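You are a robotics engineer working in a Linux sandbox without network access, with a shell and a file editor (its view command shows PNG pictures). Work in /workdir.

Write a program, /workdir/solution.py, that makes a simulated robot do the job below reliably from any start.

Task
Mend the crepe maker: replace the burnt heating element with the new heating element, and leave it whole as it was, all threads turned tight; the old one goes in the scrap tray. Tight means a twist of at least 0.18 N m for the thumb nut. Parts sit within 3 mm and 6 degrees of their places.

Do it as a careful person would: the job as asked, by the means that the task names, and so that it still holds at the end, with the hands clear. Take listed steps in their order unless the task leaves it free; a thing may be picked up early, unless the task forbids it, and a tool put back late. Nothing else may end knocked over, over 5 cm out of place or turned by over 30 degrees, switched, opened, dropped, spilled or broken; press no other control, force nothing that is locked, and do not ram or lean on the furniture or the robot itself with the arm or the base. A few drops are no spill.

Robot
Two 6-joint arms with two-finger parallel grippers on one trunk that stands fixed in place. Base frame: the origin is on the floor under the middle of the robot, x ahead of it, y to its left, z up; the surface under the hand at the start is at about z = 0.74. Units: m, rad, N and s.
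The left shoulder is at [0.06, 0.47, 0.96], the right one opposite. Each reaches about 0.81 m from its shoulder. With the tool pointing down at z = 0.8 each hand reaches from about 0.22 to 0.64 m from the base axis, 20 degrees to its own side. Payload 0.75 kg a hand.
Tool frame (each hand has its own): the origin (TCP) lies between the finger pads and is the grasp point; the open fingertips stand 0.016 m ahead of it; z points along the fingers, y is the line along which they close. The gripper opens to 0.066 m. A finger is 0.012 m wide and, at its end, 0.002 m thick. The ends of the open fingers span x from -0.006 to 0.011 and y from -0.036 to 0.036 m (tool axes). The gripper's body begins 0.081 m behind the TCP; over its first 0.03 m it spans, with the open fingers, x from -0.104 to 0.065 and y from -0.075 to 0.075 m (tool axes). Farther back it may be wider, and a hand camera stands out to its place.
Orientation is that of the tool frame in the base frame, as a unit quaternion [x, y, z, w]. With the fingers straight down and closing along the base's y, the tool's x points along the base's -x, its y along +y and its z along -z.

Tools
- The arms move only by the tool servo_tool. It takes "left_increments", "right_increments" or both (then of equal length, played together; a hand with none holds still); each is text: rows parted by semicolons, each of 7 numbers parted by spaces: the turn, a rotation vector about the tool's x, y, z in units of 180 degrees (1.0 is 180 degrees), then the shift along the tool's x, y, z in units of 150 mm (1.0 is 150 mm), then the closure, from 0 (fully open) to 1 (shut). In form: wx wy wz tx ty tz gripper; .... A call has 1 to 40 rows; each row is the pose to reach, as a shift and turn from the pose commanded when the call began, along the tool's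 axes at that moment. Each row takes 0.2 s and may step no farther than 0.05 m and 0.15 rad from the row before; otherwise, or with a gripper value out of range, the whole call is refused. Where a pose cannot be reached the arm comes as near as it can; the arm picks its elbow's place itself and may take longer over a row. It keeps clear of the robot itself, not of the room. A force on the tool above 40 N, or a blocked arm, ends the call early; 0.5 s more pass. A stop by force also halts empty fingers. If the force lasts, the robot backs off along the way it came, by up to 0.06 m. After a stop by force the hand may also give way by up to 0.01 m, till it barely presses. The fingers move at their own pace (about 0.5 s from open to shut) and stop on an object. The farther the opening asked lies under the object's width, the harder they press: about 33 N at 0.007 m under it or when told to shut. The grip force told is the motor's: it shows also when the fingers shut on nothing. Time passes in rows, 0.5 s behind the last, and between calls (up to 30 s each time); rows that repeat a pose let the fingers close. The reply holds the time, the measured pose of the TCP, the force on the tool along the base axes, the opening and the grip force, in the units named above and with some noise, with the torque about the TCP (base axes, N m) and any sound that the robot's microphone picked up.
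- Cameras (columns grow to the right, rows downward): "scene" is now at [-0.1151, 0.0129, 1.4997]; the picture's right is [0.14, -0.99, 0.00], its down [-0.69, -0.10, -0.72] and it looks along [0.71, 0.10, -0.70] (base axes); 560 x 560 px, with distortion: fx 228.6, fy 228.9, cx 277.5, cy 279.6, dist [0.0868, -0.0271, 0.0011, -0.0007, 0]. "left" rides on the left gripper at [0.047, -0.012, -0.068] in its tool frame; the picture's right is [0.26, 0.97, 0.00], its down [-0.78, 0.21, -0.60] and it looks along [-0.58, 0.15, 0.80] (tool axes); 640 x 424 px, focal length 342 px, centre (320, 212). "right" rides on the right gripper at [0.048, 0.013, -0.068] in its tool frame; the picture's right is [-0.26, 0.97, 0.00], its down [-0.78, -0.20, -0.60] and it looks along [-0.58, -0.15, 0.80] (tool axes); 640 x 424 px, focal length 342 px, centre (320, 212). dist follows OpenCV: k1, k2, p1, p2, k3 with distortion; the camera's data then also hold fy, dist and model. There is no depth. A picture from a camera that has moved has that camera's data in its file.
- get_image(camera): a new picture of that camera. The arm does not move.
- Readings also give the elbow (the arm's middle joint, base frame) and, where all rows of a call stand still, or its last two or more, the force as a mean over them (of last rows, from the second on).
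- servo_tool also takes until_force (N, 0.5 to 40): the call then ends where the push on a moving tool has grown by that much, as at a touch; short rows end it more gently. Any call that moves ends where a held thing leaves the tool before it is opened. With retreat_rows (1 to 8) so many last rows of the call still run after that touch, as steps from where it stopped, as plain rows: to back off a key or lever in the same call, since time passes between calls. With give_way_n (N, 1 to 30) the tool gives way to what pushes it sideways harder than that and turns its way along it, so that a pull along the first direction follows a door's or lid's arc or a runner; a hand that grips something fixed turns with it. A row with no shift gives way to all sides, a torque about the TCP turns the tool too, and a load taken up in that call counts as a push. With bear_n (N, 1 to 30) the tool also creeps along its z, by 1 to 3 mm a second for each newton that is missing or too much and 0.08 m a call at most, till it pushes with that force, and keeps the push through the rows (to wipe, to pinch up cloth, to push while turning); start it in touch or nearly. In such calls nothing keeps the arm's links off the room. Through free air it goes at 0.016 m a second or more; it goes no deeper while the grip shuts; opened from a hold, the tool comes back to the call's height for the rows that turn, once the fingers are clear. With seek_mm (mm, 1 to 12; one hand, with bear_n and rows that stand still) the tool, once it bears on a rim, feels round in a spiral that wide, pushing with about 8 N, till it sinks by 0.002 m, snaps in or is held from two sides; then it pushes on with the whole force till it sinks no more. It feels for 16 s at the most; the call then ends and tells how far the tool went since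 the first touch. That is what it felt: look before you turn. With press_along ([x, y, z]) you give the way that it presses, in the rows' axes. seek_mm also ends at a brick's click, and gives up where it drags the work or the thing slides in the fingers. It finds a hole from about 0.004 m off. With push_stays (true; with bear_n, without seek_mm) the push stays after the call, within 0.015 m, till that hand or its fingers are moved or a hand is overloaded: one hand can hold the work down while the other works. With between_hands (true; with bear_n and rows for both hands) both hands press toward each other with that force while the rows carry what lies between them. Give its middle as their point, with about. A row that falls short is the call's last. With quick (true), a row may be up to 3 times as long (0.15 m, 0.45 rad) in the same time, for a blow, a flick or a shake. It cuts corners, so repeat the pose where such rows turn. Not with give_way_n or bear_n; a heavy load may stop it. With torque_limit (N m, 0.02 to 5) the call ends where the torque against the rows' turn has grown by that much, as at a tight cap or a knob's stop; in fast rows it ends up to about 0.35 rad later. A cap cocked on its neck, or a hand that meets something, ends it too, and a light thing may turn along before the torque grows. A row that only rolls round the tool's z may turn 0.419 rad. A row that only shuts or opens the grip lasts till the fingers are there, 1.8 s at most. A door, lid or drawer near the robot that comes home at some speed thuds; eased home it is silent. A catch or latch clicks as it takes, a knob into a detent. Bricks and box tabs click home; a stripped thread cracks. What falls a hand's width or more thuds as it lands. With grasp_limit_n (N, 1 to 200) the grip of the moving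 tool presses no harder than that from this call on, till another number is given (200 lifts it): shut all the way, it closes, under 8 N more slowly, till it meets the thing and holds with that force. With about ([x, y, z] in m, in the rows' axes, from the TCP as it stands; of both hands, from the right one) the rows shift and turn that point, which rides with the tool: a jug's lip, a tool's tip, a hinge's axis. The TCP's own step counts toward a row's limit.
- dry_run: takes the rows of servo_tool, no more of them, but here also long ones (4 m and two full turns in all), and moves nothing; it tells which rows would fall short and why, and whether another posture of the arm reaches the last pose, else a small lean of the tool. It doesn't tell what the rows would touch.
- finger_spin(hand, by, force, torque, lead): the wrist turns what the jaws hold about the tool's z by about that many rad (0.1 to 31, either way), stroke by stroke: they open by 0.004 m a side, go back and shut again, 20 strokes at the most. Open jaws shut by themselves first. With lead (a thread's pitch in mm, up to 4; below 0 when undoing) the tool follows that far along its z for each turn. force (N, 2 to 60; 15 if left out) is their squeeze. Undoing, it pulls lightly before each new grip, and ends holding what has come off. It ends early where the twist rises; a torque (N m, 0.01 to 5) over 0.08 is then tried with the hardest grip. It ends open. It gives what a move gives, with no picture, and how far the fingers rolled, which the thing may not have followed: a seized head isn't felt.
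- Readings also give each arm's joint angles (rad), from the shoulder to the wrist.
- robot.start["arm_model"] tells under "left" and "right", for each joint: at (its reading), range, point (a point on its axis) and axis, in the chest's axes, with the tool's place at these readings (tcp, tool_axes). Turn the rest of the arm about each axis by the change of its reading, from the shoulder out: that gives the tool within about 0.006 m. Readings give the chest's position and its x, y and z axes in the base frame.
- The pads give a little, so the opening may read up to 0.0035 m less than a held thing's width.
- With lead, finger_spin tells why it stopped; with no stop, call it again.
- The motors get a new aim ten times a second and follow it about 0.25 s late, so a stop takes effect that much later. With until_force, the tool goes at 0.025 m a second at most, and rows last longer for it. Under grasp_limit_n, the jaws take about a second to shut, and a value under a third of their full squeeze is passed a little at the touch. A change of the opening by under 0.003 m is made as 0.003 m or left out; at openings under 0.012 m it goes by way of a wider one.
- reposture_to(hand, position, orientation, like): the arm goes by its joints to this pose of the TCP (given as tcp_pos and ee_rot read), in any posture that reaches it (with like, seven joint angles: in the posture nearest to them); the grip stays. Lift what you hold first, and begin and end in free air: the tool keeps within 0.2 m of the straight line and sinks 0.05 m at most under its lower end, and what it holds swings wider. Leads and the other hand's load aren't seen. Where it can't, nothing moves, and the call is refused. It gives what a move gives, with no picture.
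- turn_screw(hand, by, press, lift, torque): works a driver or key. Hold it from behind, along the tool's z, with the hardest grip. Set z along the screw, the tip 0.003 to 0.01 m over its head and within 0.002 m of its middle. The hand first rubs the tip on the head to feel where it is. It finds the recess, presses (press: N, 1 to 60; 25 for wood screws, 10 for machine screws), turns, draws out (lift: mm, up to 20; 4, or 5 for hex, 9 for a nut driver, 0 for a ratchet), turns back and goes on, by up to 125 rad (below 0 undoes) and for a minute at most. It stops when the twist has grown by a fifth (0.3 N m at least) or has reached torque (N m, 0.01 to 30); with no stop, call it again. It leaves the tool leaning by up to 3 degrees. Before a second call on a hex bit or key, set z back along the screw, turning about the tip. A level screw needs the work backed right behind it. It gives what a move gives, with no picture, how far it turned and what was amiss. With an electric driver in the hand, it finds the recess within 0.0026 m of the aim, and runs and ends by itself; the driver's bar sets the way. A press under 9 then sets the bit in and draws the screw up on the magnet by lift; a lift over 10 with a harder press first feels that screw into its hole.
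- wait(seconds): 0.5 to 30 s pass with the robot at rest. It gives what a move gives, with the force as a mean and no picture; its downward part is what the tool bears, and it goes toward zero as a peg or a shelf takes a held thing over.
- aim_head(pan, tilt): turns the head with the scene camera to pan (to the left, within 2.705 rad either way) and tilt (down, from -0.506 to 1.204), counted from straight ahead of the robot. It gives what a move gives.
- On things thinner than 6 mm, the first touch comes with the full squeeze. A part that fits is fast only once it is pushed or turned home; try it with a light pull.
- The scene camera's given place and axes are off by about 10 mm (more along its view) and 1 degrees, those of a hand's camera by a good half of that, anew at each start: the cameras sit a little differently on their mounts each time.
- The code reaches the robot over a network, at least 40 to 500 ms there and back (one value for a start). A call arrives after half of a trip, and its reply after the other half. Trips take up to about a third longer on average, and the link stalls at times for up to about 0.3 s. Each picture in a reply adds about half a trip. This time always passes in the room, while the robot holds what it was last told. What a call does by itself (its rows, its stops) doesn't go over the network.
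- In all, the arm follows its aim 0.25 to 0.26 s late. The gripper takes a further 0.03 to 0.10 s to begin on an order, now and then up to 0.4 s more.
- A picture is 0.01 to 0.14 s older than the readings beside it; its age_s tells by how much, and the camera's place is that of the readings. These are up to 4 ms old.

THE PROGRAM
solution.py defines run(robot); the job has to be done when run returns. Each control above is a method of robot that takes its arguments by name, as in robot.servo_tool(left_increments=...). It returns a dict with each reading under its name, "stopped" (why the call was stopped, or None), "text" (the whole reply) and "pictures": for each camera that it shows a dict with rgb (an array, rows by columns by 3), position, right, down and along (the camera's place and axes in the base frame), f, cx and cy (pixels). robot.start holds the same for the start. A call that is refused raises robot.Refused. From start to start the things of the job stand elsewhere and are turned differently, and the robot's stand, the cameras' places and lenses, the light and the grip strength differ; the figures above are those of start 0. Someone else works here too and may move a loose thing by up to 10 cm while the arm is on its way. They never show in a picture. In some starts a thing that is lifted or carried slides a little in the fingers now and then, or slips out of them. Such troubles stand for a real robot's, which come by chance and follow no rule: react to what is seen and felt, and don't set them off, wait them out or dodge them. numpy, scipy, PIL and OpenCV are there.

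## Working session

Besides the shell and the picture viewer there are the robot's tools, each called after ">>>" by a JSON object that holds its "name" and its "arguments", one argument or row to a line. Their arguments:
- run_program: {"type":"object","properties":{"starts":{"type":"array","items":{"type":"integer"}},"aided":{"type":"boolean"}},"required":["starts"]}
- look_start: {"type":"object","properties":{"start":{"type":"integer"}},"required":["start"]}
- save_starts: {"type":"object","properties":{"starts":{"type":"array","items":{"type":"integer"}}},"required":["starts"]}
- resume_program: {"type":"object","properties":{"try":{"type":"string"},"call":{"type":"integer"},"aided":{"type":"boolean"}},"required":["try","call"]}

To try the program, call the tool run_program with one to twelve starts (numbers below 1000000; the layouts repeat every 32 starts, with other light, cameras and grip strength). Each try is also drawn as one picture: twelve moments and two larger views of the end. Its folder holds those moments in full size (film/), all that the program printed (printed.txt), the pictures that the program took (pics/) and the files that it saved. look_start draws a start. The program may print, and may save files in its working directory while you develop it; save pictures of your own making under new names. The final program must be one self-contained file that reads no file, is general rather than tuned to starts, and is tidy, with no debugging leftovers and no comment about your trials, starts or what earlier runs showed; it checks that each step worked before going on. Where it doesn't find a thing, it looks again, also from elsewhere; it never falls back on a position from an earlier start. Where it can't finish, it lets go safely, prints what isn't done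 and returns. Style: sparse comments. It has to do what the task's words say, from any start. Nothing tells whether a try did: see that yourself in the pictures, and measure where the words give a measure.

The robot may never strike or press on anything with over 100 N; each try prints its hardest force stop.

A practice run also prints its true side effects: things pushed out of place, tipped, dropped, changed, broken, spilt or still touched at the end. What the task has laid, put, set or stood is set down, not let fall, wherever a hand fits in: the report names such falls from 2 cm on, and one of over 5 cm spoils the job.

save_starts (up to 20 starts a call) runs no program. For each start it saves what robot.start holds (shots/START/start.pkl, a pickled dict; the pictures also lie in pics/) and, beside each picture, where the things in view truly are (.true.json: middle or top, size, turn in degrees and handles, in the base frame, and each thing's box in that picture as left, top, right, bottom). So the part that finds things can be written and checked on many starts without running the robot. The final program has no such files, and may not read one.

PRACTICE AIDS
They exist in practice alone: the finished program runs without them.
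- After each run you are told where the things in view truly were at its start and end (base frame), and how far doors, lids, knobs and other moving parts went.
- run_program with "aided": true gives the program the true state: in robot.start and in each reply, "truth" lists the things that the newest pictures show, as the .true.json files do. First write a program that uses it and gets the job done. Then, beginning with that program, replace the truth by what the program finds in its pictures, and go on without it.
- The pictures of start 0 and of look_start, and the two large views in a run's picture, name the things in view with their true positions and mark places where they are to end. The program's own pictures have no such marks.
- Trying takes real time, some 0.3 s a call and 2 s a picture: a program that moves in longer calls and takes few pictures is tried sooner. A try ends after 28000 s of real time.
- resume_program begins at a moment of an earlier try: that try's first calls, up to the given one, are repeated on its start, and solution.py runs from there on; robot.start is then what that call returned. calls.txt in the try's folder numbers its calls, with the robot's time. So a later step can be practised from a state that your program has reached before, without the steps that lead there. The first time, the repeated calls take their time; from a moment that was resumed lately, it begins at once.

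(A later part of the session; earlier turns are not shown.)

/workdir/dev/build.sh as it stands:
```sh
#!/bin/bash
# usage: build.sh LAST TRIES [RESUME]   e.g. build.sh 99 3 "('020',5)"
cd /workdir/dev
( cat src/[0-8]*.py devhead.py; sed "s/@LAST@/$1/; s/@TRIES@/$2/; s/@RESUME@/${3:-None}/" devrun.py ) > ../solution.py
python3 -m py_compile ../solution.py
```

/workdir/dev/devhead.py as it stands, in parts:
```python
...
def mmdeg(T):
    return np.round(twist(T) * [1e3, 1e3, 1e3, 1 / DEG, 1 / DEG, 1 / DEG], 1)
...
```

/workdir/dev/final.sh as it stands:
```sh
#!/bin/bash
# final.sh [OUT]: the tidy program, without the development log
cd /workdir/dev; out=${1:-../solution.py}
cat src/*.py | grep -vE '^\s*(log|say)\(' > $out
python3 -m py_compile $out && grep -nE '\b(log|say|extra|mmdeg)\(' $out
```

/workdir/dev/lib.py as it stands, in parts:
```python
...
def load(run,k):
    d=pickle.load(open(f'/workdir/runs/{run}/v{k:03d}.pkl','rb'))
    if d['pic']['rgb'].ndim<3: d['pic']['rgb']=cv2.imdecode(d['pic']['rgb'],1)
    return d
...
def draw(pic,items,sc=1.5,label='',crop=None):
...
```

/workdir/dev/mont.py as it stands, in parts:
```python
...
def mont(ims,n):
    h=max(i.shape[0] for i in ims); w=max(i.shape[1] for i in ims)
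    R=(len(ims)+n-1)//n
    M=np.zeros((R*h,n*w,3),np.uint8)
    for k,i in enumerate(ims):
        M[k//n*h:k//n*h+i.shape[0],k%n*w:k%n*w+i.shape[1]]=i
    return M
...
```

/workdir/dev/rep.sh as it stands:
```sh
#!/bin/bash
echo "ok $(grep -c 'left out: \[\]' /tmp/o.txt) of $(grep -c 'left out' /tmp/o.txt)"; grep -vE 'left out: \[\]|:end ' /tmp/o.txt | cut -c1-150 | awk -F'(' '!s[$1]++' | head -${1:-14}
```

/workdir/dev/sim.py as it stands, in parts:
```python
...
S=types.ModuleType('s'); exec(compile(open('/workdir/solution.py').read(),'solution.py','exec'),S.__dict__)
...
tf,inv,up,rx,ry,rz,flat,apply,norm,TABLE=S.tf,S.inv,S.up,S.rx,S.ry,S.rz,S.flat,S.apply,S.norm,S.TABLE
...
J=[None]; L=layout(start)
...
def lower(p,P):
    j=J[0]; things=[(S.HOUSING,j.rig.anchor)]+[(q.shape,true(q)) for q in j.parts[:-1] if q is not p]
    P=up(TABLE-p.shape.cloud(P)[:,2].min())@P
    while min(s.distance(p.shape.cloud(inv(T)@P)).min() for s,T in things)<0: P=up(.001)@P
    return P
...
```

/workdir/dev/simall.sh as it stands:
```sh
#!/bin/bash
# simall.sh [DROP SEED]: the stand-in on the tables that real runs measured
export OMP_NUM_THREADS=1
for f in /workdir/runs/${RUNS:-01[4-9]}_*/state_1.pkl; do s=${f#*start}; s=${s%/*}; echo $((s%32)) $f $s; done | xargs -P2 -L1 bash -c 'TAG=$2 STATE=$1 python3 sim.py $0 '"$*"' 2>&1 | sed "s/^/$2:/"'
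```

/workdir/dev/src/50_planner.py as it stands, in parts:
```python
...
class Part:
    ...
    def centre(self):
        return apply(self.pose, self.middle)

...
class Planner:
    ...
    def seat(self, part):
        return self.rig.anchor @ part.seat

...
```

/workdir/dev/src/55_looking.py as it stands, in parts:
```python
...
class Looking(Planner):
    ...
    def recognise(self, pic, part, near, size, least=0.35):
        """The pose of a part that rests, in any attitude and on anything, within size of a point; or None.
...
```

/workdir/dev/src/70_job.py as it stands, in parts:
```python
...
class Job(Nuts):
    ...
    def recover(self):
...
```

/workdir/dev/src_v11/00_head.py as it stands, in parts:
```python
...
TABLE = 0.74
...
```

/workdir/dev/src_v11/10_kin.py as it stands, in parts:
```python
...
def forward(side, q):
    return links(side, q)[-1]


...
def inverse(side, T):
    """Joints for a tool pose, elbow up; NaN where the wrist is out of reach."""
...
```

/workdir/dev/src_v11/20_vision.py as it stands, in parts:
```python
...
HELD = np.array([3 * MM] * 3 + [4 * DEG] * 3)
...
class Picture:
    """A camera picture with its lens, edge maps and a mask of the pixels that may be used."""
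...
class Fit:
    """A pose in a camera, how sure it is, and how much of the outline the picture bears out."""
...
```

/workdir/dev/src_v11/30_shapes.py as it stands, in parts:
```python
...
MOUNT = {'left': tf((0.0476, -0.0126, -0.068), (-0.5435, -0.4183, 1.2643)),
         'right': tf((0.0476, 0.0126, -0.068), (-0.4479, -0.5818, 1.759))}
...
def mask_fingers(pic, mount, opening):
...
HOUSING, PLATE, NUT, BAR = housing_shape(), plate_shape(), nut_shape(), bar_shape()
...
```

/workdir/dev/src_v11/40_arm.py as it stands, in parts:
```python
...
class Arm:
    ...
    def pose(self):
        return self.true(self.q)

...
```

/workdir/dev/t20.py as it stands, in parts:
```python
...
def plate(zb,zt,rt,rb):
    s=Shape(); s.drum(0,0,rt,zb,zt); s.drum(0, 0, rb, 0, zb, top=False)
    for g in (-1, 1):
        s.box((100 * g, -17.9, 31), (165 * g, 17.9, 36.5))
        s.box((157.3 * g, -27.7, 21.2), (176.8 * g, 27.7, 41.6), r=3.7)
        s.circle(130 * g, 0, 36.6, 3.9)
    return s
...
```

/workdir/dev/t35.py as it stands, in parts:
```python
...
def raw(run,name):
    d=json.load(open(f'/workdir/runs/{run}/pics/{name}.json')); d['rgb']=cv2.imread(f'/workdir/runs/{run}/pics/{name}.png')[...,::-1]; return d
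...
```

```bash
cd /workdir; cp dev/final_v11.py solution.py; uptime; grep -E '^#' runs/031_start333/log.txt | grep -o 'rt[0-9]*$' | awk 'NR%12==1' | tr '\n' ' '; echo; grep -vE '^(maker|load|seek|way up|aim|risen|sunk)' runs/031_start333/log.txt | sed -n 30,215p | cut -c1-210
```

```text
 06:55:41 up 1 day,  8:11,  0 users,  load average: 0.21, 0.13, 0.15
rt3665 rt3751 rt3980 rt4358 rt4609 rt4774 rt4969 rt5074 rt5216 rt5360 rt5533 rt5838 
#23 996.5 servo_ left=15 right=15 L[200.5 698.  987.5] F[3.8, 3.5, 1.2] T[-0.08, 0.08, 0.08] op 65.8/0 R[ 199.3 -697.4  986. ] F[2.7, -2.7, -0.2] T[-0.01, -0.07, -0.06] op 65.8/0  stops so far: 1 rt3783
#24 pic 7 scene
scene maker 0.94 342 [336.2 178.7 728.4  -0.1  -0.3 -88.3]
table: maker 0.94 337 [ -0.2   0.1 -11.8   0.2  -0.3   0.1]
#25 1004.0 servo_ left=24 L[ 291.4  199.  1103.1] F[-3.1, 5.9, -4.0] T[-0.08, -0.1, -0.09] op 65.8/0  stops so far: 1 rt3808
#26 pic 8 left
#27 1008.5 servo_ left=10 L[ 335.3  193.2 1041.8] F[0.0, -1.4, 2.4] T[0.04, 0.07, 0.11] op 65.8/0  stops so far: 1 rt3823
#28 pic 9 left
#29 1014.0 servo_ left=16 L[333.5 263.8 982.8] F[6.6, -2.9, 0.7] T[0.05, 0.01, -0.14] op 65.8/0  stops so far: 1 rt3840
#30 pic 10 left
table: maker 0.94 334 [-2.4 -4.4 -7.2  0.5 -0.2  0.8]
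table [ 0.25  -0.735] [1.095 0.645] [array([850., 420., 740.,   0.,   0.,  25.]), array([ 610., -370.,  740.,    0.,    0.,    0.])]
#31 1018.4 servo_ left=13 L[339.2 513.2 961. ] F[5.7, -0.1, 0.3] T[-0.04, 0.07, 0.12] op 65.8/0  stops so far: 1 rt3852
#32 pic 11 left
#33 1026.8 servo_ left=12 L[359.8 420.  850.6] F[0.6, 1.6, 3.0] T[0.03, 0.07, -0.04] op 65.8/0  stops so far: 1 rt3884
#34 pic 12 left
found right thumb nut [373.6 440.8 740.    0.    0.    0. ]
#35 1033.4 servo_ left=17 L[525.9 409.2 988.1] F[-9.1, 0.7, -2.3] T[0.03, -0.09, 0.09] op 65.8/0  stops so far: 1 rt3913
#36 pic 13 left
#37 1044.0 servo_ left=20 L[200.6 697.5 984.1] F[2.5, 3.9, 0.2] T[-0.05, 0.11, 0.07] op 65.8/0  stops so far: 1 rt3956
#38 pic 14 scene
table: maker 0.93 333 [ -0.7 -10.  -11.7   0.2  -0.2   0.8]
table [ 0.25  -0.735] [1.095 0.645] []
#39 1049.6 servo_ left=20 L[523.4 408.5 982.6] F[-8.6, 1.5, -2.0] T[-0.06, 0.05, -0.08] op 65.8/0  stops so far: 1 rt3980
#40 pic 15 left
#41 1058.6 servo_ left=13 L[261.7 553.8 998.9] F[4.9, 1.4, 1.5] T[0.08, 0.01, 0.02] op 65.8/0  stops so far: 1 rt4010
#42 pic 16 left
#43 1070.7 servo_ left=13 L[534.2 565.5 988.4] F[-9.0, -1.2, -2.4] T[-0.03, -0.11, 0.05] op 65.8/0  stops so far: 1 rt4059
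#44 pic 17 left
#45 1079.0 servo_ left=6 L[529.1 459.7 987. ] F[10.8, 1.2, 1.5] T[-0.02, 0.08, -0.05] op 65.8/0  stops so far: 1 rt4092
#46 pic 18 left
#47 1085.5 servo_ left=1 L[526.3 458.9 989.9] F[1.4, -0.6, -4.0] T[0.03, -0.07, 0.06] op 65.8/0  stops so far: 1 rt4121
#48 pic 19 left
#49 1093.9 servo_ left=6 L[526.1 351.8 993.2] F[0.2, 1.2, 0.7] T[0.02, 0.08, -0.07] op 65.8/0  stops so far: 1 rt4155
#50 pic 20 left
#51 1101.1 servo_ left=1 L[524.4 355.1 990.3] F[1.7, -0.5, 1.8] T[0.07, -0.07, 0.11] op 65.8/0  stops so far: 1 rt4184
#52 pic 21 left
#53 1108.8 servo_ left=7 L[529.2 481.4 987.5] F[6.8, -0.5, 0.7] T[0.02, 0.02, 0.04] op 65.8/0  stops so far: 1 rt4213
#54 pic 22 left
#55 1115.5 servo_ left=6 L[534.2 574.1 994.3] F[-6.4, -1.8, -1.4] T[-0.07, 0.06, -0.11] op 65.8/0  stops so far: 1 rt4239
#56 pic 23 left
#57 1121.9 servo_ left=4 L[533.5 538.6 987.4] F[9.5, 1.3, 1.5] T[-0.02, -0.07, -0.09] op 65.8/0  stops so far: 1 rt4264
#58 pic 24 left
#59 1130.5 servo_ left=7 L[524.4 406.3 989.4] F[7.1, -0.8, -0.3] T[-0.06, -0.1, -0.03] op 65.8/0  stops so far: 1 rt4298
#60 pic 25 left
#61 1139.9 servo_ left=8 L[530.5 314.7 987.5] F[-10.7, 3.7, -3.4] T[0.03, -0.13, -0.07] op 65.8/0  stops so far: 1 rt4329
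#62 pic 26 left
found burnt element [551.3 352.7 739.5   0.    0.  133.4]
parks {'left thumb nut': [325.0, 505.0, -90.0]}
STATE a call 62 rt 4335
#63 1148.3 servo_ left=14 L[305.3 346.9 960.8] F[5.6, -2.9, 0.3] T[0.04, 0.12, 0.09] op 65.8/0  stops so far: 1 rt4358
#64 pic 27 left
#65 1155.9 servo_ left=9 L[288.3 322.4 967.1] F[5.2, -3.2, 1.2] T[0.02, 0.1, -0.05] op 65.8/0  stops so far: 1 rt4384
#66 pic 28 left
#67 1161.5 servo_ left=14 L[315.1 357.8 886. ] F[0.6, -1.3, 2.8] T[0.13, 0.08, 0.0] op 65.8/0  stops so far: 1 rt4404
#68 pic 29 left
#69 1167.0 servo_ left=12 L[301.3 337.  886.1] F[0.2, -0.2, 2.9] T[0.03, 0.09, -0.11] op 65.8/0  stops so far: 1 rt4425
#70 pic 30 left
#71 1171.7 servo_ left=8 L[369.4 400.1 959.5] F[-5.4, 0.2, -1.7] T[0.06, -0.09, 0.04] op 65.8/0  stops so far: 1 rt4441
#72 pic 31 left
#73 1180.4 servo_ left=13 L[341.  403.1 868.4] F[1.6, 1.5, 2.9] T[0.0, 0.11, -0.06] op 65.8/0  stops so far: 1 rt4470
#74 pic 32 left
#75 1187.0 servo_ left=17 L[348.3 454.5 874. ] F[0.7, -0.8, 2.9] T[0.05, 0.11, 0.07] op 65.8/0  stops so far: 1 rt4494
#76 pic 33 left
#77 1192.7 servo_ left=13 L[344.4 428.6 875.1] F[-0.2, -1.1, 2.3] T[0.06, 0.07, 0.0] op 65.8/0  stops so far: 1 rt4512
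#78 pic 34 left
#79 1197.8 servo_ left=8 L[240.7 404.7 962.1] F[5.0, -1.0, 0.2] T[-0.06, -0.05, -0.01] op 65.8/0  stops so far: 1 rt4534
#80 pic 35 left
#81 1206.1 servo_ left=13 L[218.5 278.2 857.3] F[0.5, 0.3, 2.6] T[0.0, 0.07, -0.05] op 65.8/0  stops so far: 1 rt4559
#82 pic 36 left
#83 1212.6 servo_ left=15 L[221.1 361.  931.1] F[3.8, -2.2, 2.0] T[0.04, 0.1, 0.05] op 65.8/0  stops so far: 1 rt4579
#84 pic 37 left
found left thumb nut [ 234.9  321.3  786.9 -127.7    0.5  126.5]
#85 1219.6 servo_ left=13 L[235.  331.1 839.1] F[1.6, -0.8, 3.3] T[0.08, 0.06, 0.02] op 37.7/0  stops so far: 1 rt4600
#86 pic 38 left
spot left thumb nut 0.64 100 [ 4.9  4.  17.2 -0.5 -9.2 -0.1]
#87 1222.2 servo_ left=4 L[227.1 326.4 830.6] F[-4.4, 1.7, 1.2] T[0.01, -0.11, 0.04] op 37.7/0  stops so far: 1 rt4609
#88 pic 39 left
spot left thumb nut 0.78 127 [-4.9  1.6 14.   0.5 -8.3 -0. ]
#89 1224.8 servo_ left=4 L[220.5 324.3 835.9] F[-4.4, 1.7, 1.4] T[0.03, -0.1, 0.01] op 37.7/0  stops so far: 1 rt4617
#90 pic 40 left
spot left thumb nut 0.81 126 [-1.4  6.2 -0.3  0.1  1.  -0. ]
#91 1226.8 servo_ left=1 L[221.2 318.7 837.7] F[1.1, 1.0, -3.1] T[0.0, 0.04, -0.13] op 37.7/0  stops so far: 1 rt4626
#92 1228.3 servo_ left=7 L[208.2 314.6 816.2] F[3.6, 3.5, 11.6] T[0.22, -0.08, 0.07] op 37.7/0  left hand out of reach, approached as far as the arm can: row 4 (row 4: the arm would meet the robot's body; short
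** !! screw the left thumb nut tight: a move was cut short (out of reach) (call 92)
#93 1229.5 servo_ left=2 right=2 L[208.2 314.7 816.1] F[3.5, 2.7, 11.8] T[0.25, -0.08, 0.02] op 37.4/0 R[ 197.4 -696.9  986.3] F[-2.3, 1.1, -0.1] T[0.06, 0.07, 0.02] op 65.8/0  stops so far: 1 rt4639
#94 1232.0 servo_ left=9 L[218.6 321.8 925.3] F[-0.4, 0.1, -4.8] T[-0.1, -0.13, -0.01] op 37.7/0  stops so far: 1 rt4648
#95 1234.5 servo_ left=9 L[214.5 374.  957.3] F[3.6, -1.3, -0.3] T[-0.07, 0.02, -0.08] op 65.8/0  stops so far: 1 rt4654
#96 pic 41 left
#97 1243.4 servo_ left=15 L[333.9 409.2 881.6] F[-0.2, -0.4, 2.2] T[0.08, 0.07, -0.07] op 65.8/0  stops so far: 1 rt4680
#98 pic 42 left
#99 1249.4 servo_ left=14 L[329.2 447.9 882.5] F[0.8, -0.9, 3.6] T[0.02, 0.08, 0.07] op 65.8/0  stops so far: 1 rt4699
#100 pic 43 left
#101 1255.0 servo_ left=12 L[324.3 423.7 883.2] F[0.6, 0.6, 2.9] T[0.05, 0.09, -0.08] op 65.8/0  stops so far: 1 rt4715
#102 pic 44 left
#103 1260.9 servo_ left=13 L[222.2 261.4 960.7] F[-2.8, 4.1, -1.1] T[-0.07, -0.08, 0.12] op 65.8/0  stops so far: 1 rt4732
#104 pic 45 left
#105 1269.0 servo_ left=13 L[283.1 314.9 911.7] F[-0.2, -1.1, 3.7] T[0.07, 0.07, -0.05] op 65.8/0  stops so far: 1 rt4757
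#106 pic 46 left
#107 1274.7 servo_ left=14 L[309.6 364.3 851.2] F[0.1, -0.8, 2.4] T[0.06, 0.07, 0.02] op 65.8/0  stops so far: 1 rt4774
#108 pic 47 left
#109 1280.8 servo_ left=14 L[294.5 341.8 853.5] F[0.3, 0.0, 2.8] T[0.04, 0.07, 0.01] op 65.8/0  stops so far: 1 rt4793
#110 pic 48 left
#111 1285.7 servo_ left=8 L[335.7 387.8 959.8] F[-5.7, 1.2, -2.3] T[0.07, -0.1, 0.08] op 65.8/0  stops so far: 1 rt4809
#112 pic 49 left
#113 1293.9 servo_ left=13 L[337.7 398.1 868. ] F[0.9, 0.1, 2.9] T[-0.01, 0.1, -0.03] op 65.8/0  stops so far: 1 rt4834
#114 pic 50 left
#115 1300.4 servo_ left=17 L[346.4 451.1 874.4] F[0.6, -0.2, 3.8] T[0.04, 0.12, -0.03] op 65.8/0  stops so far: 1 rt4854
#116 pic 51 left
#117 1305.8 servo_ left=12 L[341.2 426.7 873.5] F[0.8, 0.8, 2.5] T[-0.01, 0.11, -0.06] op 65.8/0  stops so far: 1 rt4868
#118 pic 52 left
#119 1310.9 servo_ left=9 L[207.1 481.8 961.2] F[3.8, -0.8, 1.8] T[0.12, -0.08, 0.07] op 65.8/0  stops so far: 1 rt4881
#120 pic 53 left
#121 1319.9 servo_ left=14 L[346.9 518.4 843.8] F[0.2, 0.4, 3.6] T[-0.04, 0.1, -0.05] op 65.8/0  stops so far: 1 rt4907
#122 pic 54 left
found left thumb nut [357.2 563.3 740.    0.    0.    0. ]
#123 1326.2 servo_ left=16 L[359.1 563.9 808.1] F[0.9, -0.4, 2.1] T[-0.05, 0.09, 0.05] op 40.9/0  stops so far: 1 rt4924
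#124 pic 55 left
spot left thumb nut 0.05 8 [ 8.9 -6.8  2.2  3.5  0.6 -0. ]
** !! screw the left thumb nut tight: the left thumb nut is not where it was (call 124)
#125 1328.2 servo_ left=2 right=2 L[358.5 564.8 807.5] F[-0.2, 0.1, -0.6] T[0.06, 0.04, 0.01] op 40.9/0 R[ 198.6 -697.6  985.9] F[-1.5, 1.5, -0.4] T[0.03, 0.05, 0.02] op 65.8/0  stops so far: 1 rt4931
#126 1330.7 servo_ left=9 L[356.7 565.1 929. ] F[0.1, 1.0, -3.4] T[-0.02, -0.11, -0.12] op 40.9/0  stops so far: 1 rt4939
#127 1332.7 servo_ left=6 L[328.5 534.3 960.5] F[1.6, 0.7, -3.2] T[0.06, -0.08, 0.05] op 65.8/0  stops so far: 1 rt4943
#128 pic 56 left
#129 1341.0 servo_ left=11 L[322.5 470.1 855. ] F[1.3, 0.4, 2.7] T[-0.04, 0.07, -0.01] op 65.8/0  stops so far: 1 rt4969
#130 pic 57 left
found left thumb nut [333.4 491.6 740.    0.    0.   -0. ]
#131 1347.4 servo_ left=16 L[335.8 491.  808.2] F[1.5, 0.3, 3.3] T[0.02, 0.08, 0.06] op 40.9/0  stops so far: 1 rt4984
#132 pic 58 left
spot left thumb nut 0.97 146 [-0.2  0.2 -0.2  0.1  0.   0. ]
#133 1350.1 servo_ left=6 L[337.6 493.  767. ] F[-0.2, -0.2, 2.2] T[-0.02, 0.08, -0.04] op 40.9/0  stops so far: 1 rt4992
#134 1351.0 servo_ left=1 L[337.5 492.2 766.3] F[0.4, 0.7, 2.9] T[-0.04, 0.1, -0.02] op 40.9/0  stops so far: 1 rt4994
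#135 1352.0 servo_ left=1 L[336.3 492.1 765.6] F[2.5, 0.3, 1.4] T[-0.01, -0.08, 0.09] op 40.9/0  stops so far: 1 rt4995
#136 1353.1 servo_ left=1 L[334.7 491.8 765.9] F[-0.7, -0.3, 1.0] T[0.0, -0.04, 0.11] op 26.7/33  stops so far: 1 rt4998
#137 1354.8 servo_ left=5 L[334.2 491.4 795.9] F[0.0, 0.5, -5.6] T[0.02, -0.12, -0.05] op 26.7/33  stops so far: 1 rt5005
#138 pic 59 left
#139 1357.8 servo_ left=15 L[334.5 491.5 918.1] F[1.3, 0.4, 1.3] T[-0.06, 0.1, 0.0] op 0.0/20 stopped in row 5 (left hand): the held thing left the tool; the commanded pose is now the measured one stops so far:
** !! screw the left thumb nut tight: the left thumb nut has slipped out of the fingers (call 139)
#140 1358.9 servo_ left=2 right=2 L[334.4 491.4 918.1] F[1.9, 0.3, 0.7] T[-0.06, 0.07, -0.06] op 0.0/21 R[ 199.3 -698.1  986.4] F[-2.3, 2.8, -1.3] T[-0.1, -0.04, 0.04] op 65.8/0  stops so far: 1 rt5016
#141 1360.3 servo_ left=3 L[332.5 491.2 947.5] F[-0.3, -0.2, -4.0] T[0.0, -0.08, 0.02] op 0.0/21  stops so far: 1 rt5019
#142 1362.0 servo_ left=5 L[297.6 471.2 960.5] F[0.8, 0.4, -2.1] T[0.05, -0.11, -0.11] op 65.8/0  stops so far: 1 rt5022
#143 pic 60 left
#144 1370.3 servo_ left=11 L[302.8 388.2 929.7] F[4.9, -0.3, 0.1] T[-0.01, 0.11, -0.01] op 65.8/0  stops so far: 1 rt5047
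#145 pic 61 left
found left thumb nut [329.7 420.2 758.4   0.  179.4   1.9]
#146 1379.4 servo_ left=28 L[361.2 439.1 790.3] F[-0.1, 0.8, 2.5] T[0.05, 0.13, 0.0] op 41.8/0  stops so far: 1 rt5074
#147 pic 62 left
spot left thumb nut 0.63 118 [-2.1  0.2  1.8  0.   1.7  2.8]
#148 1382.2 servo_ left=5 L[339.2 423.7 757.6] F[1.5, 0.6, 1.5] T[0.07, 0.15, -0.06] op 41.8/0  stops so far: 1 rt5082
#149 1383.3 servo_ left=1 L[339.  425.5 757.3] F[1.3, 0.1, 2.3] T[-0.07, 0.07, -0.12] op 41.8/0  stops so far: 1 rt5085
#150 1384.4 servo_ left=1 L[339.  425.6 757.1] F[-1.4, -0.8, 4.2] T[0.06, -0.14, -0.08] op 26.4/33  stops so far: 1 rt5089
#151 1385.8 servo_ left=3 L[337.8 425.6 785.2] F[5.5, -0.7, -4.7] T[-0.06, -0.17, 0.06] op 26.4/33  stops so far: 1 rt5095
#152 pic 63 left
#153 1394.1 servo_ left=34 L[312.5 517.1 783. ] F[-3.6, -2.0, 2.5] T[-0.04, 0.06, -0.02] op 26.1/33  stops so far: 1 rt5134
#154 pic 64 left
#155 1396.1 servo_ left=3 L[309.8 515.  766. ] F[-2.6, -1.9, 2.5] T[-0.06, 0.09, -0.03] op 26.1/33  stops so far: 1 rt5144
#156 1397.7 servo_ left=1 L[309.8 515.1 765.9] F[0.8, -0.4, -0.6] T[-0.09, 0.04, -0.02] op 44.1/0  stops so far: 1 rt5148
#157 1399.2 servo_ left=4 L[310.1 536.6 791.1] F[-0.3, -1.0, -4.5] T[0.11, -0.13, 0.02] op 44.1/0  stops so far: 1 rt5152
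#158 1404.3 servo_ left=21 L[273.9 480.9 961.3] F[3.8, 0.1, -0.1] T[-0.03, 0.0, 0.1] op 66.1/0  stops so far: 1 rt5163
#159 pic 65 left
#160 1413.0 servo_ left=13 L[316.1 491.3 856.4] F[0.4, -1.0, 2.6] T[0.03, 0.11, 0.04] op 66.1/0  stops so far: 1 rt5185
#161 pic 66 left
found left thumb nut [315.2 515.1 754.3  71.1  66.1 -66. ]
#162 1420.4 servo_ left=21 L[315.7 477.  803.1] F[1.5, 0.9, 3.3] T[0.04, 0.09, 0.01] op 42.0/0  stops so far: 1 rt5208
#163 pic 67 left
spot left thumb nut 0.99 163 [ 1.5 -1.1  0.8 -0.2 -0.1 -1.4]
#164 1423.2 servo_ left=6 L[315.  497.5 764.7] F[0.4, -1.0, 2.1] T[0.05, 0.04, -0.01] op 42.0/0  stops so far: 1 rt5216
#165 1424.4 servo_ left=1 L[314.4 498.  764.3] F[-1.4, -1.4, 3.3] T[0.02, -0.02, 0.09] op 26.7/33  stops so far: 1 rt5219
#166 1426.1 servo_ left=5 L[313.8 498.1 794.2] F[2.9, 0.2, -5.1] T[-0.03, -0.1, -0.02] op 26.7/33  stops so far: 1 rt5226
#167 pic 68 left
#168 1432.8 servo_ left=26 L[336.6 514.5 778.6] F[-4.7, 0.5, 2.2] T[-0.07, 0.14, -0.01] op 26.7/33  stops so far: 1 rt5255
#169 pic 69 left
#170 1434.8 servo_ left=3 L[333.8 514.5 763.2] F[-4.0, -0.9, 2.1] T[0.02, 0.1, -0.1] op 26.7/33  stops so far: 1 rt5265
#171 1436.4 servo_ left=1 L[334.1 514.4 762.9] F[-0.8, 0.3, 0.5] T[-0.1, -0.07, -0.05] op 44.7/0  stops so far: 1 rt5271
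#172 1437.9 servo_ left=4 L[352.1 503.1 787.2] F[-1.5, 0.3, -4.7] T[0.07, -0.14, 0.0] op 44.7/0  stops so far: 1 rt5275
#173 1442.0 servo_ left=16 L[292.7 495.5 962.7] F[5.4, 0.5, -0.7] T[0.03, -0.07, -0.06] op 65.5/0  stops so far: 1 rt5287
#174 pic 70 left
#175 1450.7 servo_ left=13 L[323.8 493.2 853.3] F[-0.2, 1.5, 3.2] T[-0.05, 0.07, -0.08] op 65.5/0  stops so far: 1 rt5318
#176 pic 71 left
found left thumb nut [329.7 517.4 740.    0.    0.    0. ]
#177 1457.3 servo_ left=17 L[332.2 517.2 808.4] F[1.3, -0.2, 2.4] T[0.01, 0.12, 0.01] op 40.6/0  stops so far: 1 rt5340
#178 pic 72 left
spot left thumb nut 0.95 142 [-0.8  0.5 -0.6  0.1 -0.   0. ]
#179 1460.0 servo_ left=6 L[333.  517.7 765.4] F[-0.8, 1.1, 3.0] T[-0.07, 0.1, 0.02] op 40.6/0  stops so far: 1 rt5349
#180 1461.1 servo_ left=1 L[333.  518.1 765.4] F[0.9, 1.3, 5.6] T[-0.05, 0.03, -0.02] op 26.4/33  stops so far: 1 rt5352
#181 1462.9 servo_ left=5 L[332.6 518.9 795.1] F[-0.6, 1.9, -5.5] T[0.03, -0.05, -0.04] op 26.4/33  stops so far: 1 rt5360
```

```bash
cd /workdir/dev; grep -nE 'seek|way up|pic (3[5-9]|40) ' ../runs/031_start333/log.txt | sed -n '/pic 35/,/pic 40/p' | cut -c1-150; python3 - <<'EOF'
import pickle,cv2,numpy as np
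ims=[]
for n in (27,29,35,36,37,38,39,40,41):
    d=pickle.load(open('/workdir/runs/031_start333/v%03d.pkl'%n,'rb')); im=cv2.imdecode(d['pic']['rgb'],1)[...,::-1].copy(); im=cv2.resize(im,None,fx=.75,fy=.75); cv2.putText(im,str(n),(5,18),0,.6,(0,255,255),2); ims.append(im)
cv2.imwrite('/tmp/a.png',np.vstack([np.hstack(ims[k:k+3]) for k in (0,3,6)]))
EOF
```

```text
339:#80 pic 35 left
341:seek left thumb nut 1.00 39 shown 0.46 gap -14.3 [226. 283. 754.] tilt 91
343:#82 pic 36 left
345:seek left thumb nut 0.67 109 shown 0.99 gap 11.6 [199. 294. 819.] tilt 92
346:seek left thumb nut 0.71 56 shown 0.61 gap -11.0 [224. 317. 784.] tilt 90
348:#84 pic 37 left
350:seek left thumb nut 0.88 43 shown 0.60 gap -12.8 [223. 309. 756.] tilt 90
351:seek left thumb nut 0.73 57 shown 0.81 gap -7.1 [223. 321. 787.] tilt 91
354:#86 pic 38 left
358:#88 pic 39 left
362:#90 pic 40 left
```

View /tmp/a.png

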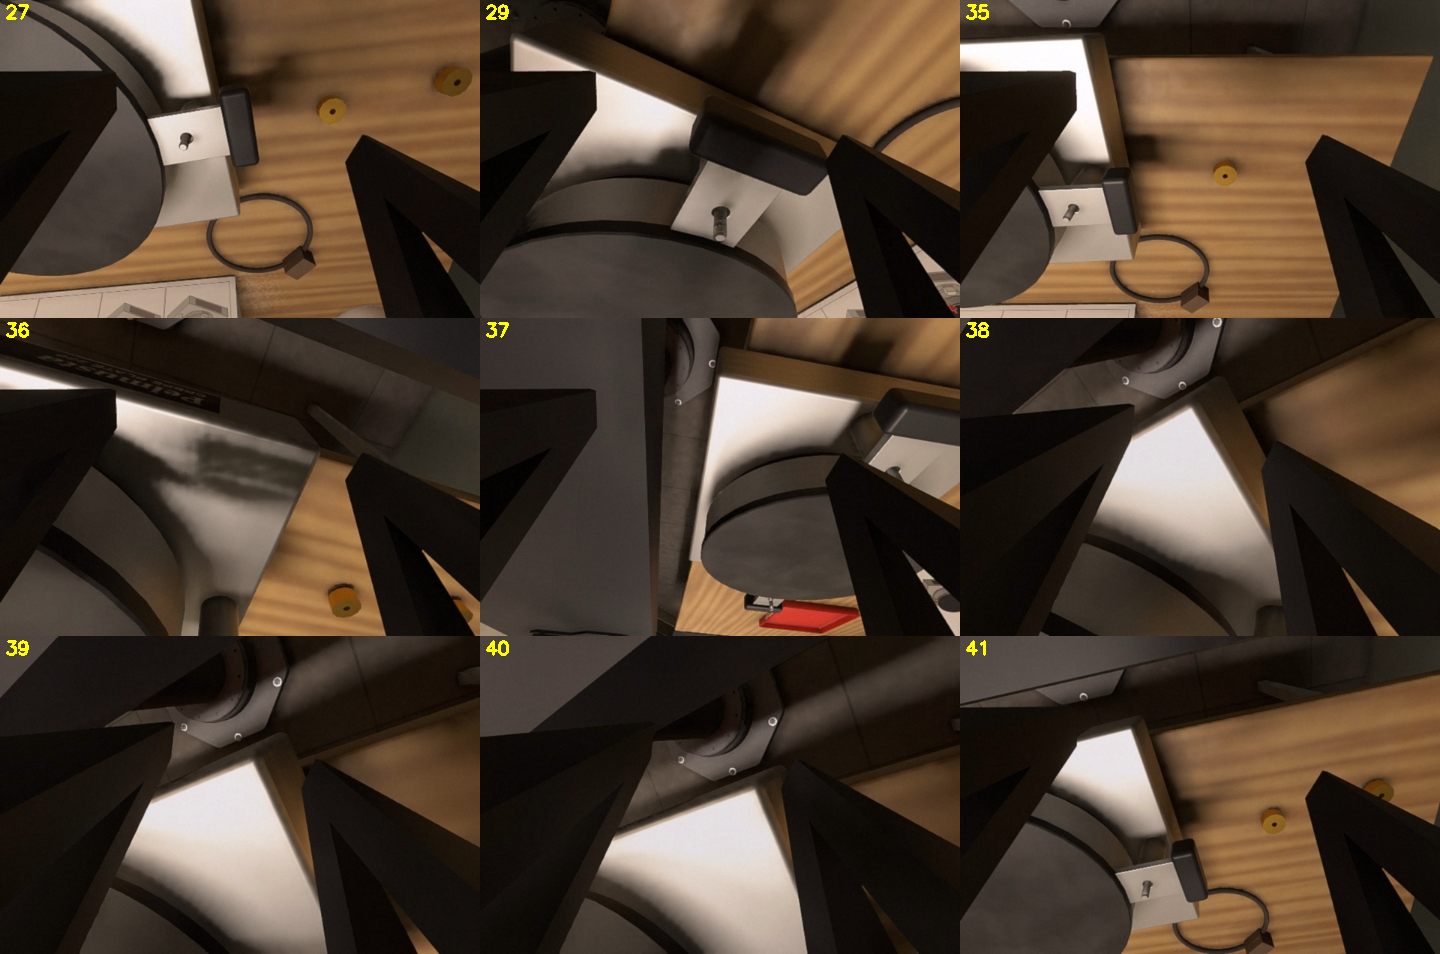

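```bash
cd /workdir/dev; export OMP_NUM_THREADS=1; cat > off.py <<'EOF'
# POST hook for sim.py: the plate is knocked off after seating
j=J[0]; W[j.plate]=lower(j.plate,j.rig.anchor@tf((rng.uniform(-.03,.03),.06,0))@rz(rng.uniform(-.3,.3)))
_f=S.find
def f2(pic,shape,T,*a,**k):
    if j.plate in W and not HELD and any(shape is m and j.plate in ps for ps,m in j.makers.items()): return S.Fit(inv(pic.pose)@T,np.eye(6),.3,100.)
    return _f(pic,shape,T,*a,**k)
S.find=f2; S.Job.__init__=lambda s,r_:None
steps=j.steps()[13:]
for name,step in steps:
    for k in range(8):
        try:
            if k: j.recover()
            step(); break
        except S.Trouble as e: print(start,name,e)
    else: print('FAILED'); break
print(start,'after: left out',[p.name for p in W if p not in(j.old,j.tray)])
EOF
./build.sh 13 8; for s in 197 203 211 199; do echo $s; done | xargs -P2 -L1 bash -c 'TAG=$0 STATE=$(ls /workdir/runs/020_start$0/state_1.pkl) POST=/workdir/dev/off.py timeout 100 python3 sim.py $(($0%32)) 2>&1 | tail -6'
./build.sh 99 8; RUNS='02[02]' timeout 200 ./simall.sh > /tmp/o.txt; ./rep.sh
```

```text
end 327 514.6999999999999 7
5 left out: ['left thumb nut', 'right thumb nut'] 515 s [327] [126] 0 drops cpu 7 gap 25 call 34
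5 after: left out ['plate']
11 slide the maker back the maker cannot be found
11 slide the maker back the maker cannot be found
11 slide the maker back the maker cannot be found
11 slide the maker back the maker cannot be found
FAILED
11 after: left out ['plate']
19 slide the maker back the maker cannot be found
19 slide the maker back the maker cannot be found
19 slide the maker back the maker cannot be found
19 slide the maker back the maker cannot be found
FAILED
19 after: left out ['plate']
7 slide the maker back the maker cannot be found
7 slide the maker back the maker cannot be found
7 slide the maker back the maker cannot be found
7 slide the maker back the maker cannot be found
FAILED
7 after: left out ['plate']
ok 20 of 20
177:17 !! slide the maker back: the maker is not back where it stood (call 504)
```

```bash
cd /workdir/dev; export OMP_NUM_THREADS=1; sed -i 's/and not HELD and any/and all(v[0] is not j.plate for v in HELD.values()) and any/' off.py
./build.sh 13 8; for s in 197 203 211 199; do echo $s; done | xargs -P2 -L1 bash -c 'TAG=$0 STATE=$(ls /workdir/runs/020_start$0/state_1.pkl) POST=/workdir/dev/off.py timeout 100 python3 sim.py $(($0%32)) 2>&1 | tail -4'
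./build.sh 99 8; RUNS='020' timeout 200 ./simall.sh 0.08 2 > /tmp/o.txt; ./rep.sh
```

```text
end 327 514.6999999999999 5
5 left out: ['left thumb nut', 'right thumb nut'] 515 s [327] [126] 0 drops cpu 6 gap 25 call 34
5 screw the left thumb nut tight the maker is not where it was expected
5 after: left out []
end 333 542.1999999999999 6
11 left out: ['left thumb nut', 'right thumb nut'] 542 s [333] [129] 0 drops cpu 6 gap 53 call 54
11 screw the left thumb nut tight the maker is not where it was expected
11 after: left out []
end 326 528.2999999999997 5
19 left out: ['left thumb nut', 'right thumb nut'] 528 s [326] [129] 0 drops cpu 5 gap 28 call 222
19 screw the left thumb nut tight the maker is not where it was expected
19 after: left out []
end 336 535.6999999999998 12
7 left out: ['left thumb nut', 'right thumb nut'] 536 s [336] [131] 0 drops cpu 12 gap 110 call 44
7 screw the left thumb nut tight the maker is not where it was expected
7 after: left out []
ok 12 of 12
```

```bash
cd /workdir/dev; cat > t46.py <<'EOF'
from t44 import *
import pickle
run='030_start333'; st=pickle.load(open('/workdir/runs/031_start333/state_a.pkl','rb'))
class R: start=pickle.load(open('/workdir/shots/13/start.pkl','rb'))
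job=Job(R); job.rig.anchor=st['rig']['anchor']; job.old.fitted=False; job.new.fitted=True
for p in (job.plate,*job.nuts[:2]): p.fitted=False
job.plate.pose=job.seat(job.plate); m=st['arms']['left']['mount']; ims=[]
for n in ('606_left','608_left'):
    d=raw(run,n); pic=Picture(d); mask_fingers(pic,m,.066)
    q=inverse(1,pic.pose@inv(MOUNT['left'])); e=st['rig']['state'][:12]
    pic.pose=forward(1,q+e[:6])@tf(e[6:9],e[9:])@m
    P=job.recognise(pic,job.plate,np.r_[job.plate.centre[:2],TABLE],.13)
    print(n,None if P is None else mmdeg(inv(job.seat(job.plate))@P))
    if P is not None: ims.append(draw(Picture(d),[(PLATE,inv(pic.pose)@P,(0,255,0))],1,n))
cv2.imwrite('/tmp/a.png',mont(ims,2))
EOF
timeout 100 python3 t46.py
```

```text
606_left [  5.4  30.7   5.8  -7.9  11.8 163.8]
608_left [  4.5  29.9   5.7  -8.   -5.8 -15.7]
```

View /tmp/a.png

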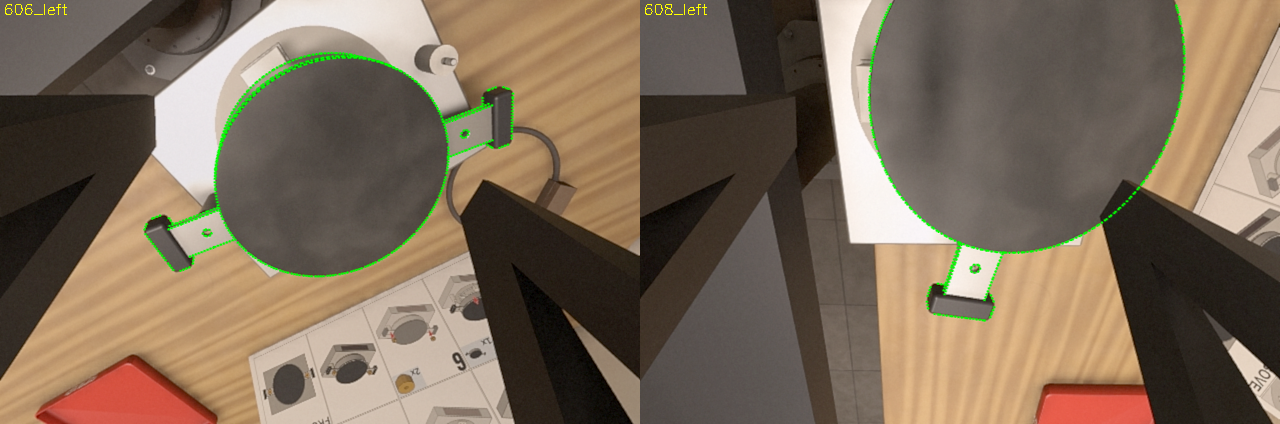

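```bash
cd /workdir/dev; ./final.sh; cp ../solution.py final_v12.py; rm -rf src_v12; cp -r src src_v12; python3 unused.py ../solution.py; diff final_v11.py ../solution.py; awk 'length>120' ../solution.py | wc -l; grep -nE "open\(|pickle|truth|import " ../solution.py
```

```text
1003:        r, g, b = cv2.split(np.log(cv2.GaussianBlur(pic.sample(uv, pic.rgb).astype(np.float32), (0, 0), 0.7) + 3))
unused arg find_tray self
unused arg lose self
unused arg on_its_back self
unused arg attach self
unused arg carry self
unused arg release self
1059a1060
> HANDLE_SHADE = np.array([177, 28, 88]) * MM
1193a1195,1211
>     def under_handle(self, T, points, margin=0.008):
>         """Whether any of these points of a hand at T would meet a handle of the fitted plate on its way up."""
>         inside = np.abs(apply(inv(self.rig.anchor) @ T, points)) < HANDLE_SHADE + (margin, margin, 0)
>         return self.plate.fitted and inside.all(1).any()
> 
>     def way_out(self, arm, T):
>         """The pose nearest to T from which a hand and its load can rise past the handles."""
>         points = finger_points(arm.opening if arm.load else OPEN * (1 - arm.grip))
>         if arm.load:
>             points = np.vstack([points, arm.load.shape.cloud(inv(arm.pose) @ arm.load_pose)])
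>         if not self.under_handle(T, points):
>             return T
>         ways = [g * axis for axis in self.rig.anchor[:3, :2].T for g in (-1, 1)]
>         poses = (tf(length * way) @ T for length in np.arange(0.01, 0.1, 0.005) for way in ways)
>         return next((P for P in poses if not self.under_handle(P, points, 0.015)
>                      and arm.reaches(P, raised(P), spare=-0.3)), T)
> 
1322c1340,1342
<         for T in [T for T in views if low and self.can(arm, T, 1.5, self.things())] + [raised(T) for T in views]:
---
>         close = [T for T in views if low and self.can(arm, T, 1.5, self.things())
>                  and not self.under_handle(T, finger_points(OPEN), 0.015)]
>         for T in close + [raised(T) for T in views]:
1538c1558
<         arm.swing(part.pose @ grip @ up(-0.042), CLEAR)
---
>         arm.swing(self.way_out(arm, part.pose @ grip @ up(-0.042)), CLEAR)
1557c1577
<         arm.line(up(height) @ arm.pose, step=0.012)
---
>         arm.line(up(height) @ self.way_out(arm, arm.pose), step=0.012)
2308a2329,2330
>         if nut in self.nuts[:2] and not self.plate.fitted:
>             self.plate_on()
2371c2393
<                 back = arm.pose @ up(-0.03 * arm.reaches(arm.pose @ up(-0.03)))
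---
>                 back = self.way_out(arm, arm.pose @ up(-0.03 * arm.reaches(arm.pose @ up(-0.03))))
2376a2399,2410
>     def find_maker_again(self):
>         """A maker that is nowhere to be seen whole has lost its plate, if no nut held that."""
>         rig, plate = self.rig, self.plate
>         known = rig.anchor, rig.state, rig.doubt.copy(), self.table
>         try:
>             self.find_maker()
>         except Trouble:
>             if not plate.fitted or any(nut.fitted for nut in self.nuts[:2]):
>                 raise
>             rig.anchor, rig.state, rig.doubt, self.table = known
>             plate.pose, plate.fitted, plate.astray, self.maker_missed = self.seat(plate), False, True, False
> 
2383c2417
<             self.find_maker()
---
>             self.find_maker_again()
2407c2441
<     while steps and attempt(*steps[0], tries=6):
---
>     while steps and attempt(*steps[0], tries=8):
0
2:import cv2
3:import numpy as np
4:from scipy.spatial.transform import Rotation
```

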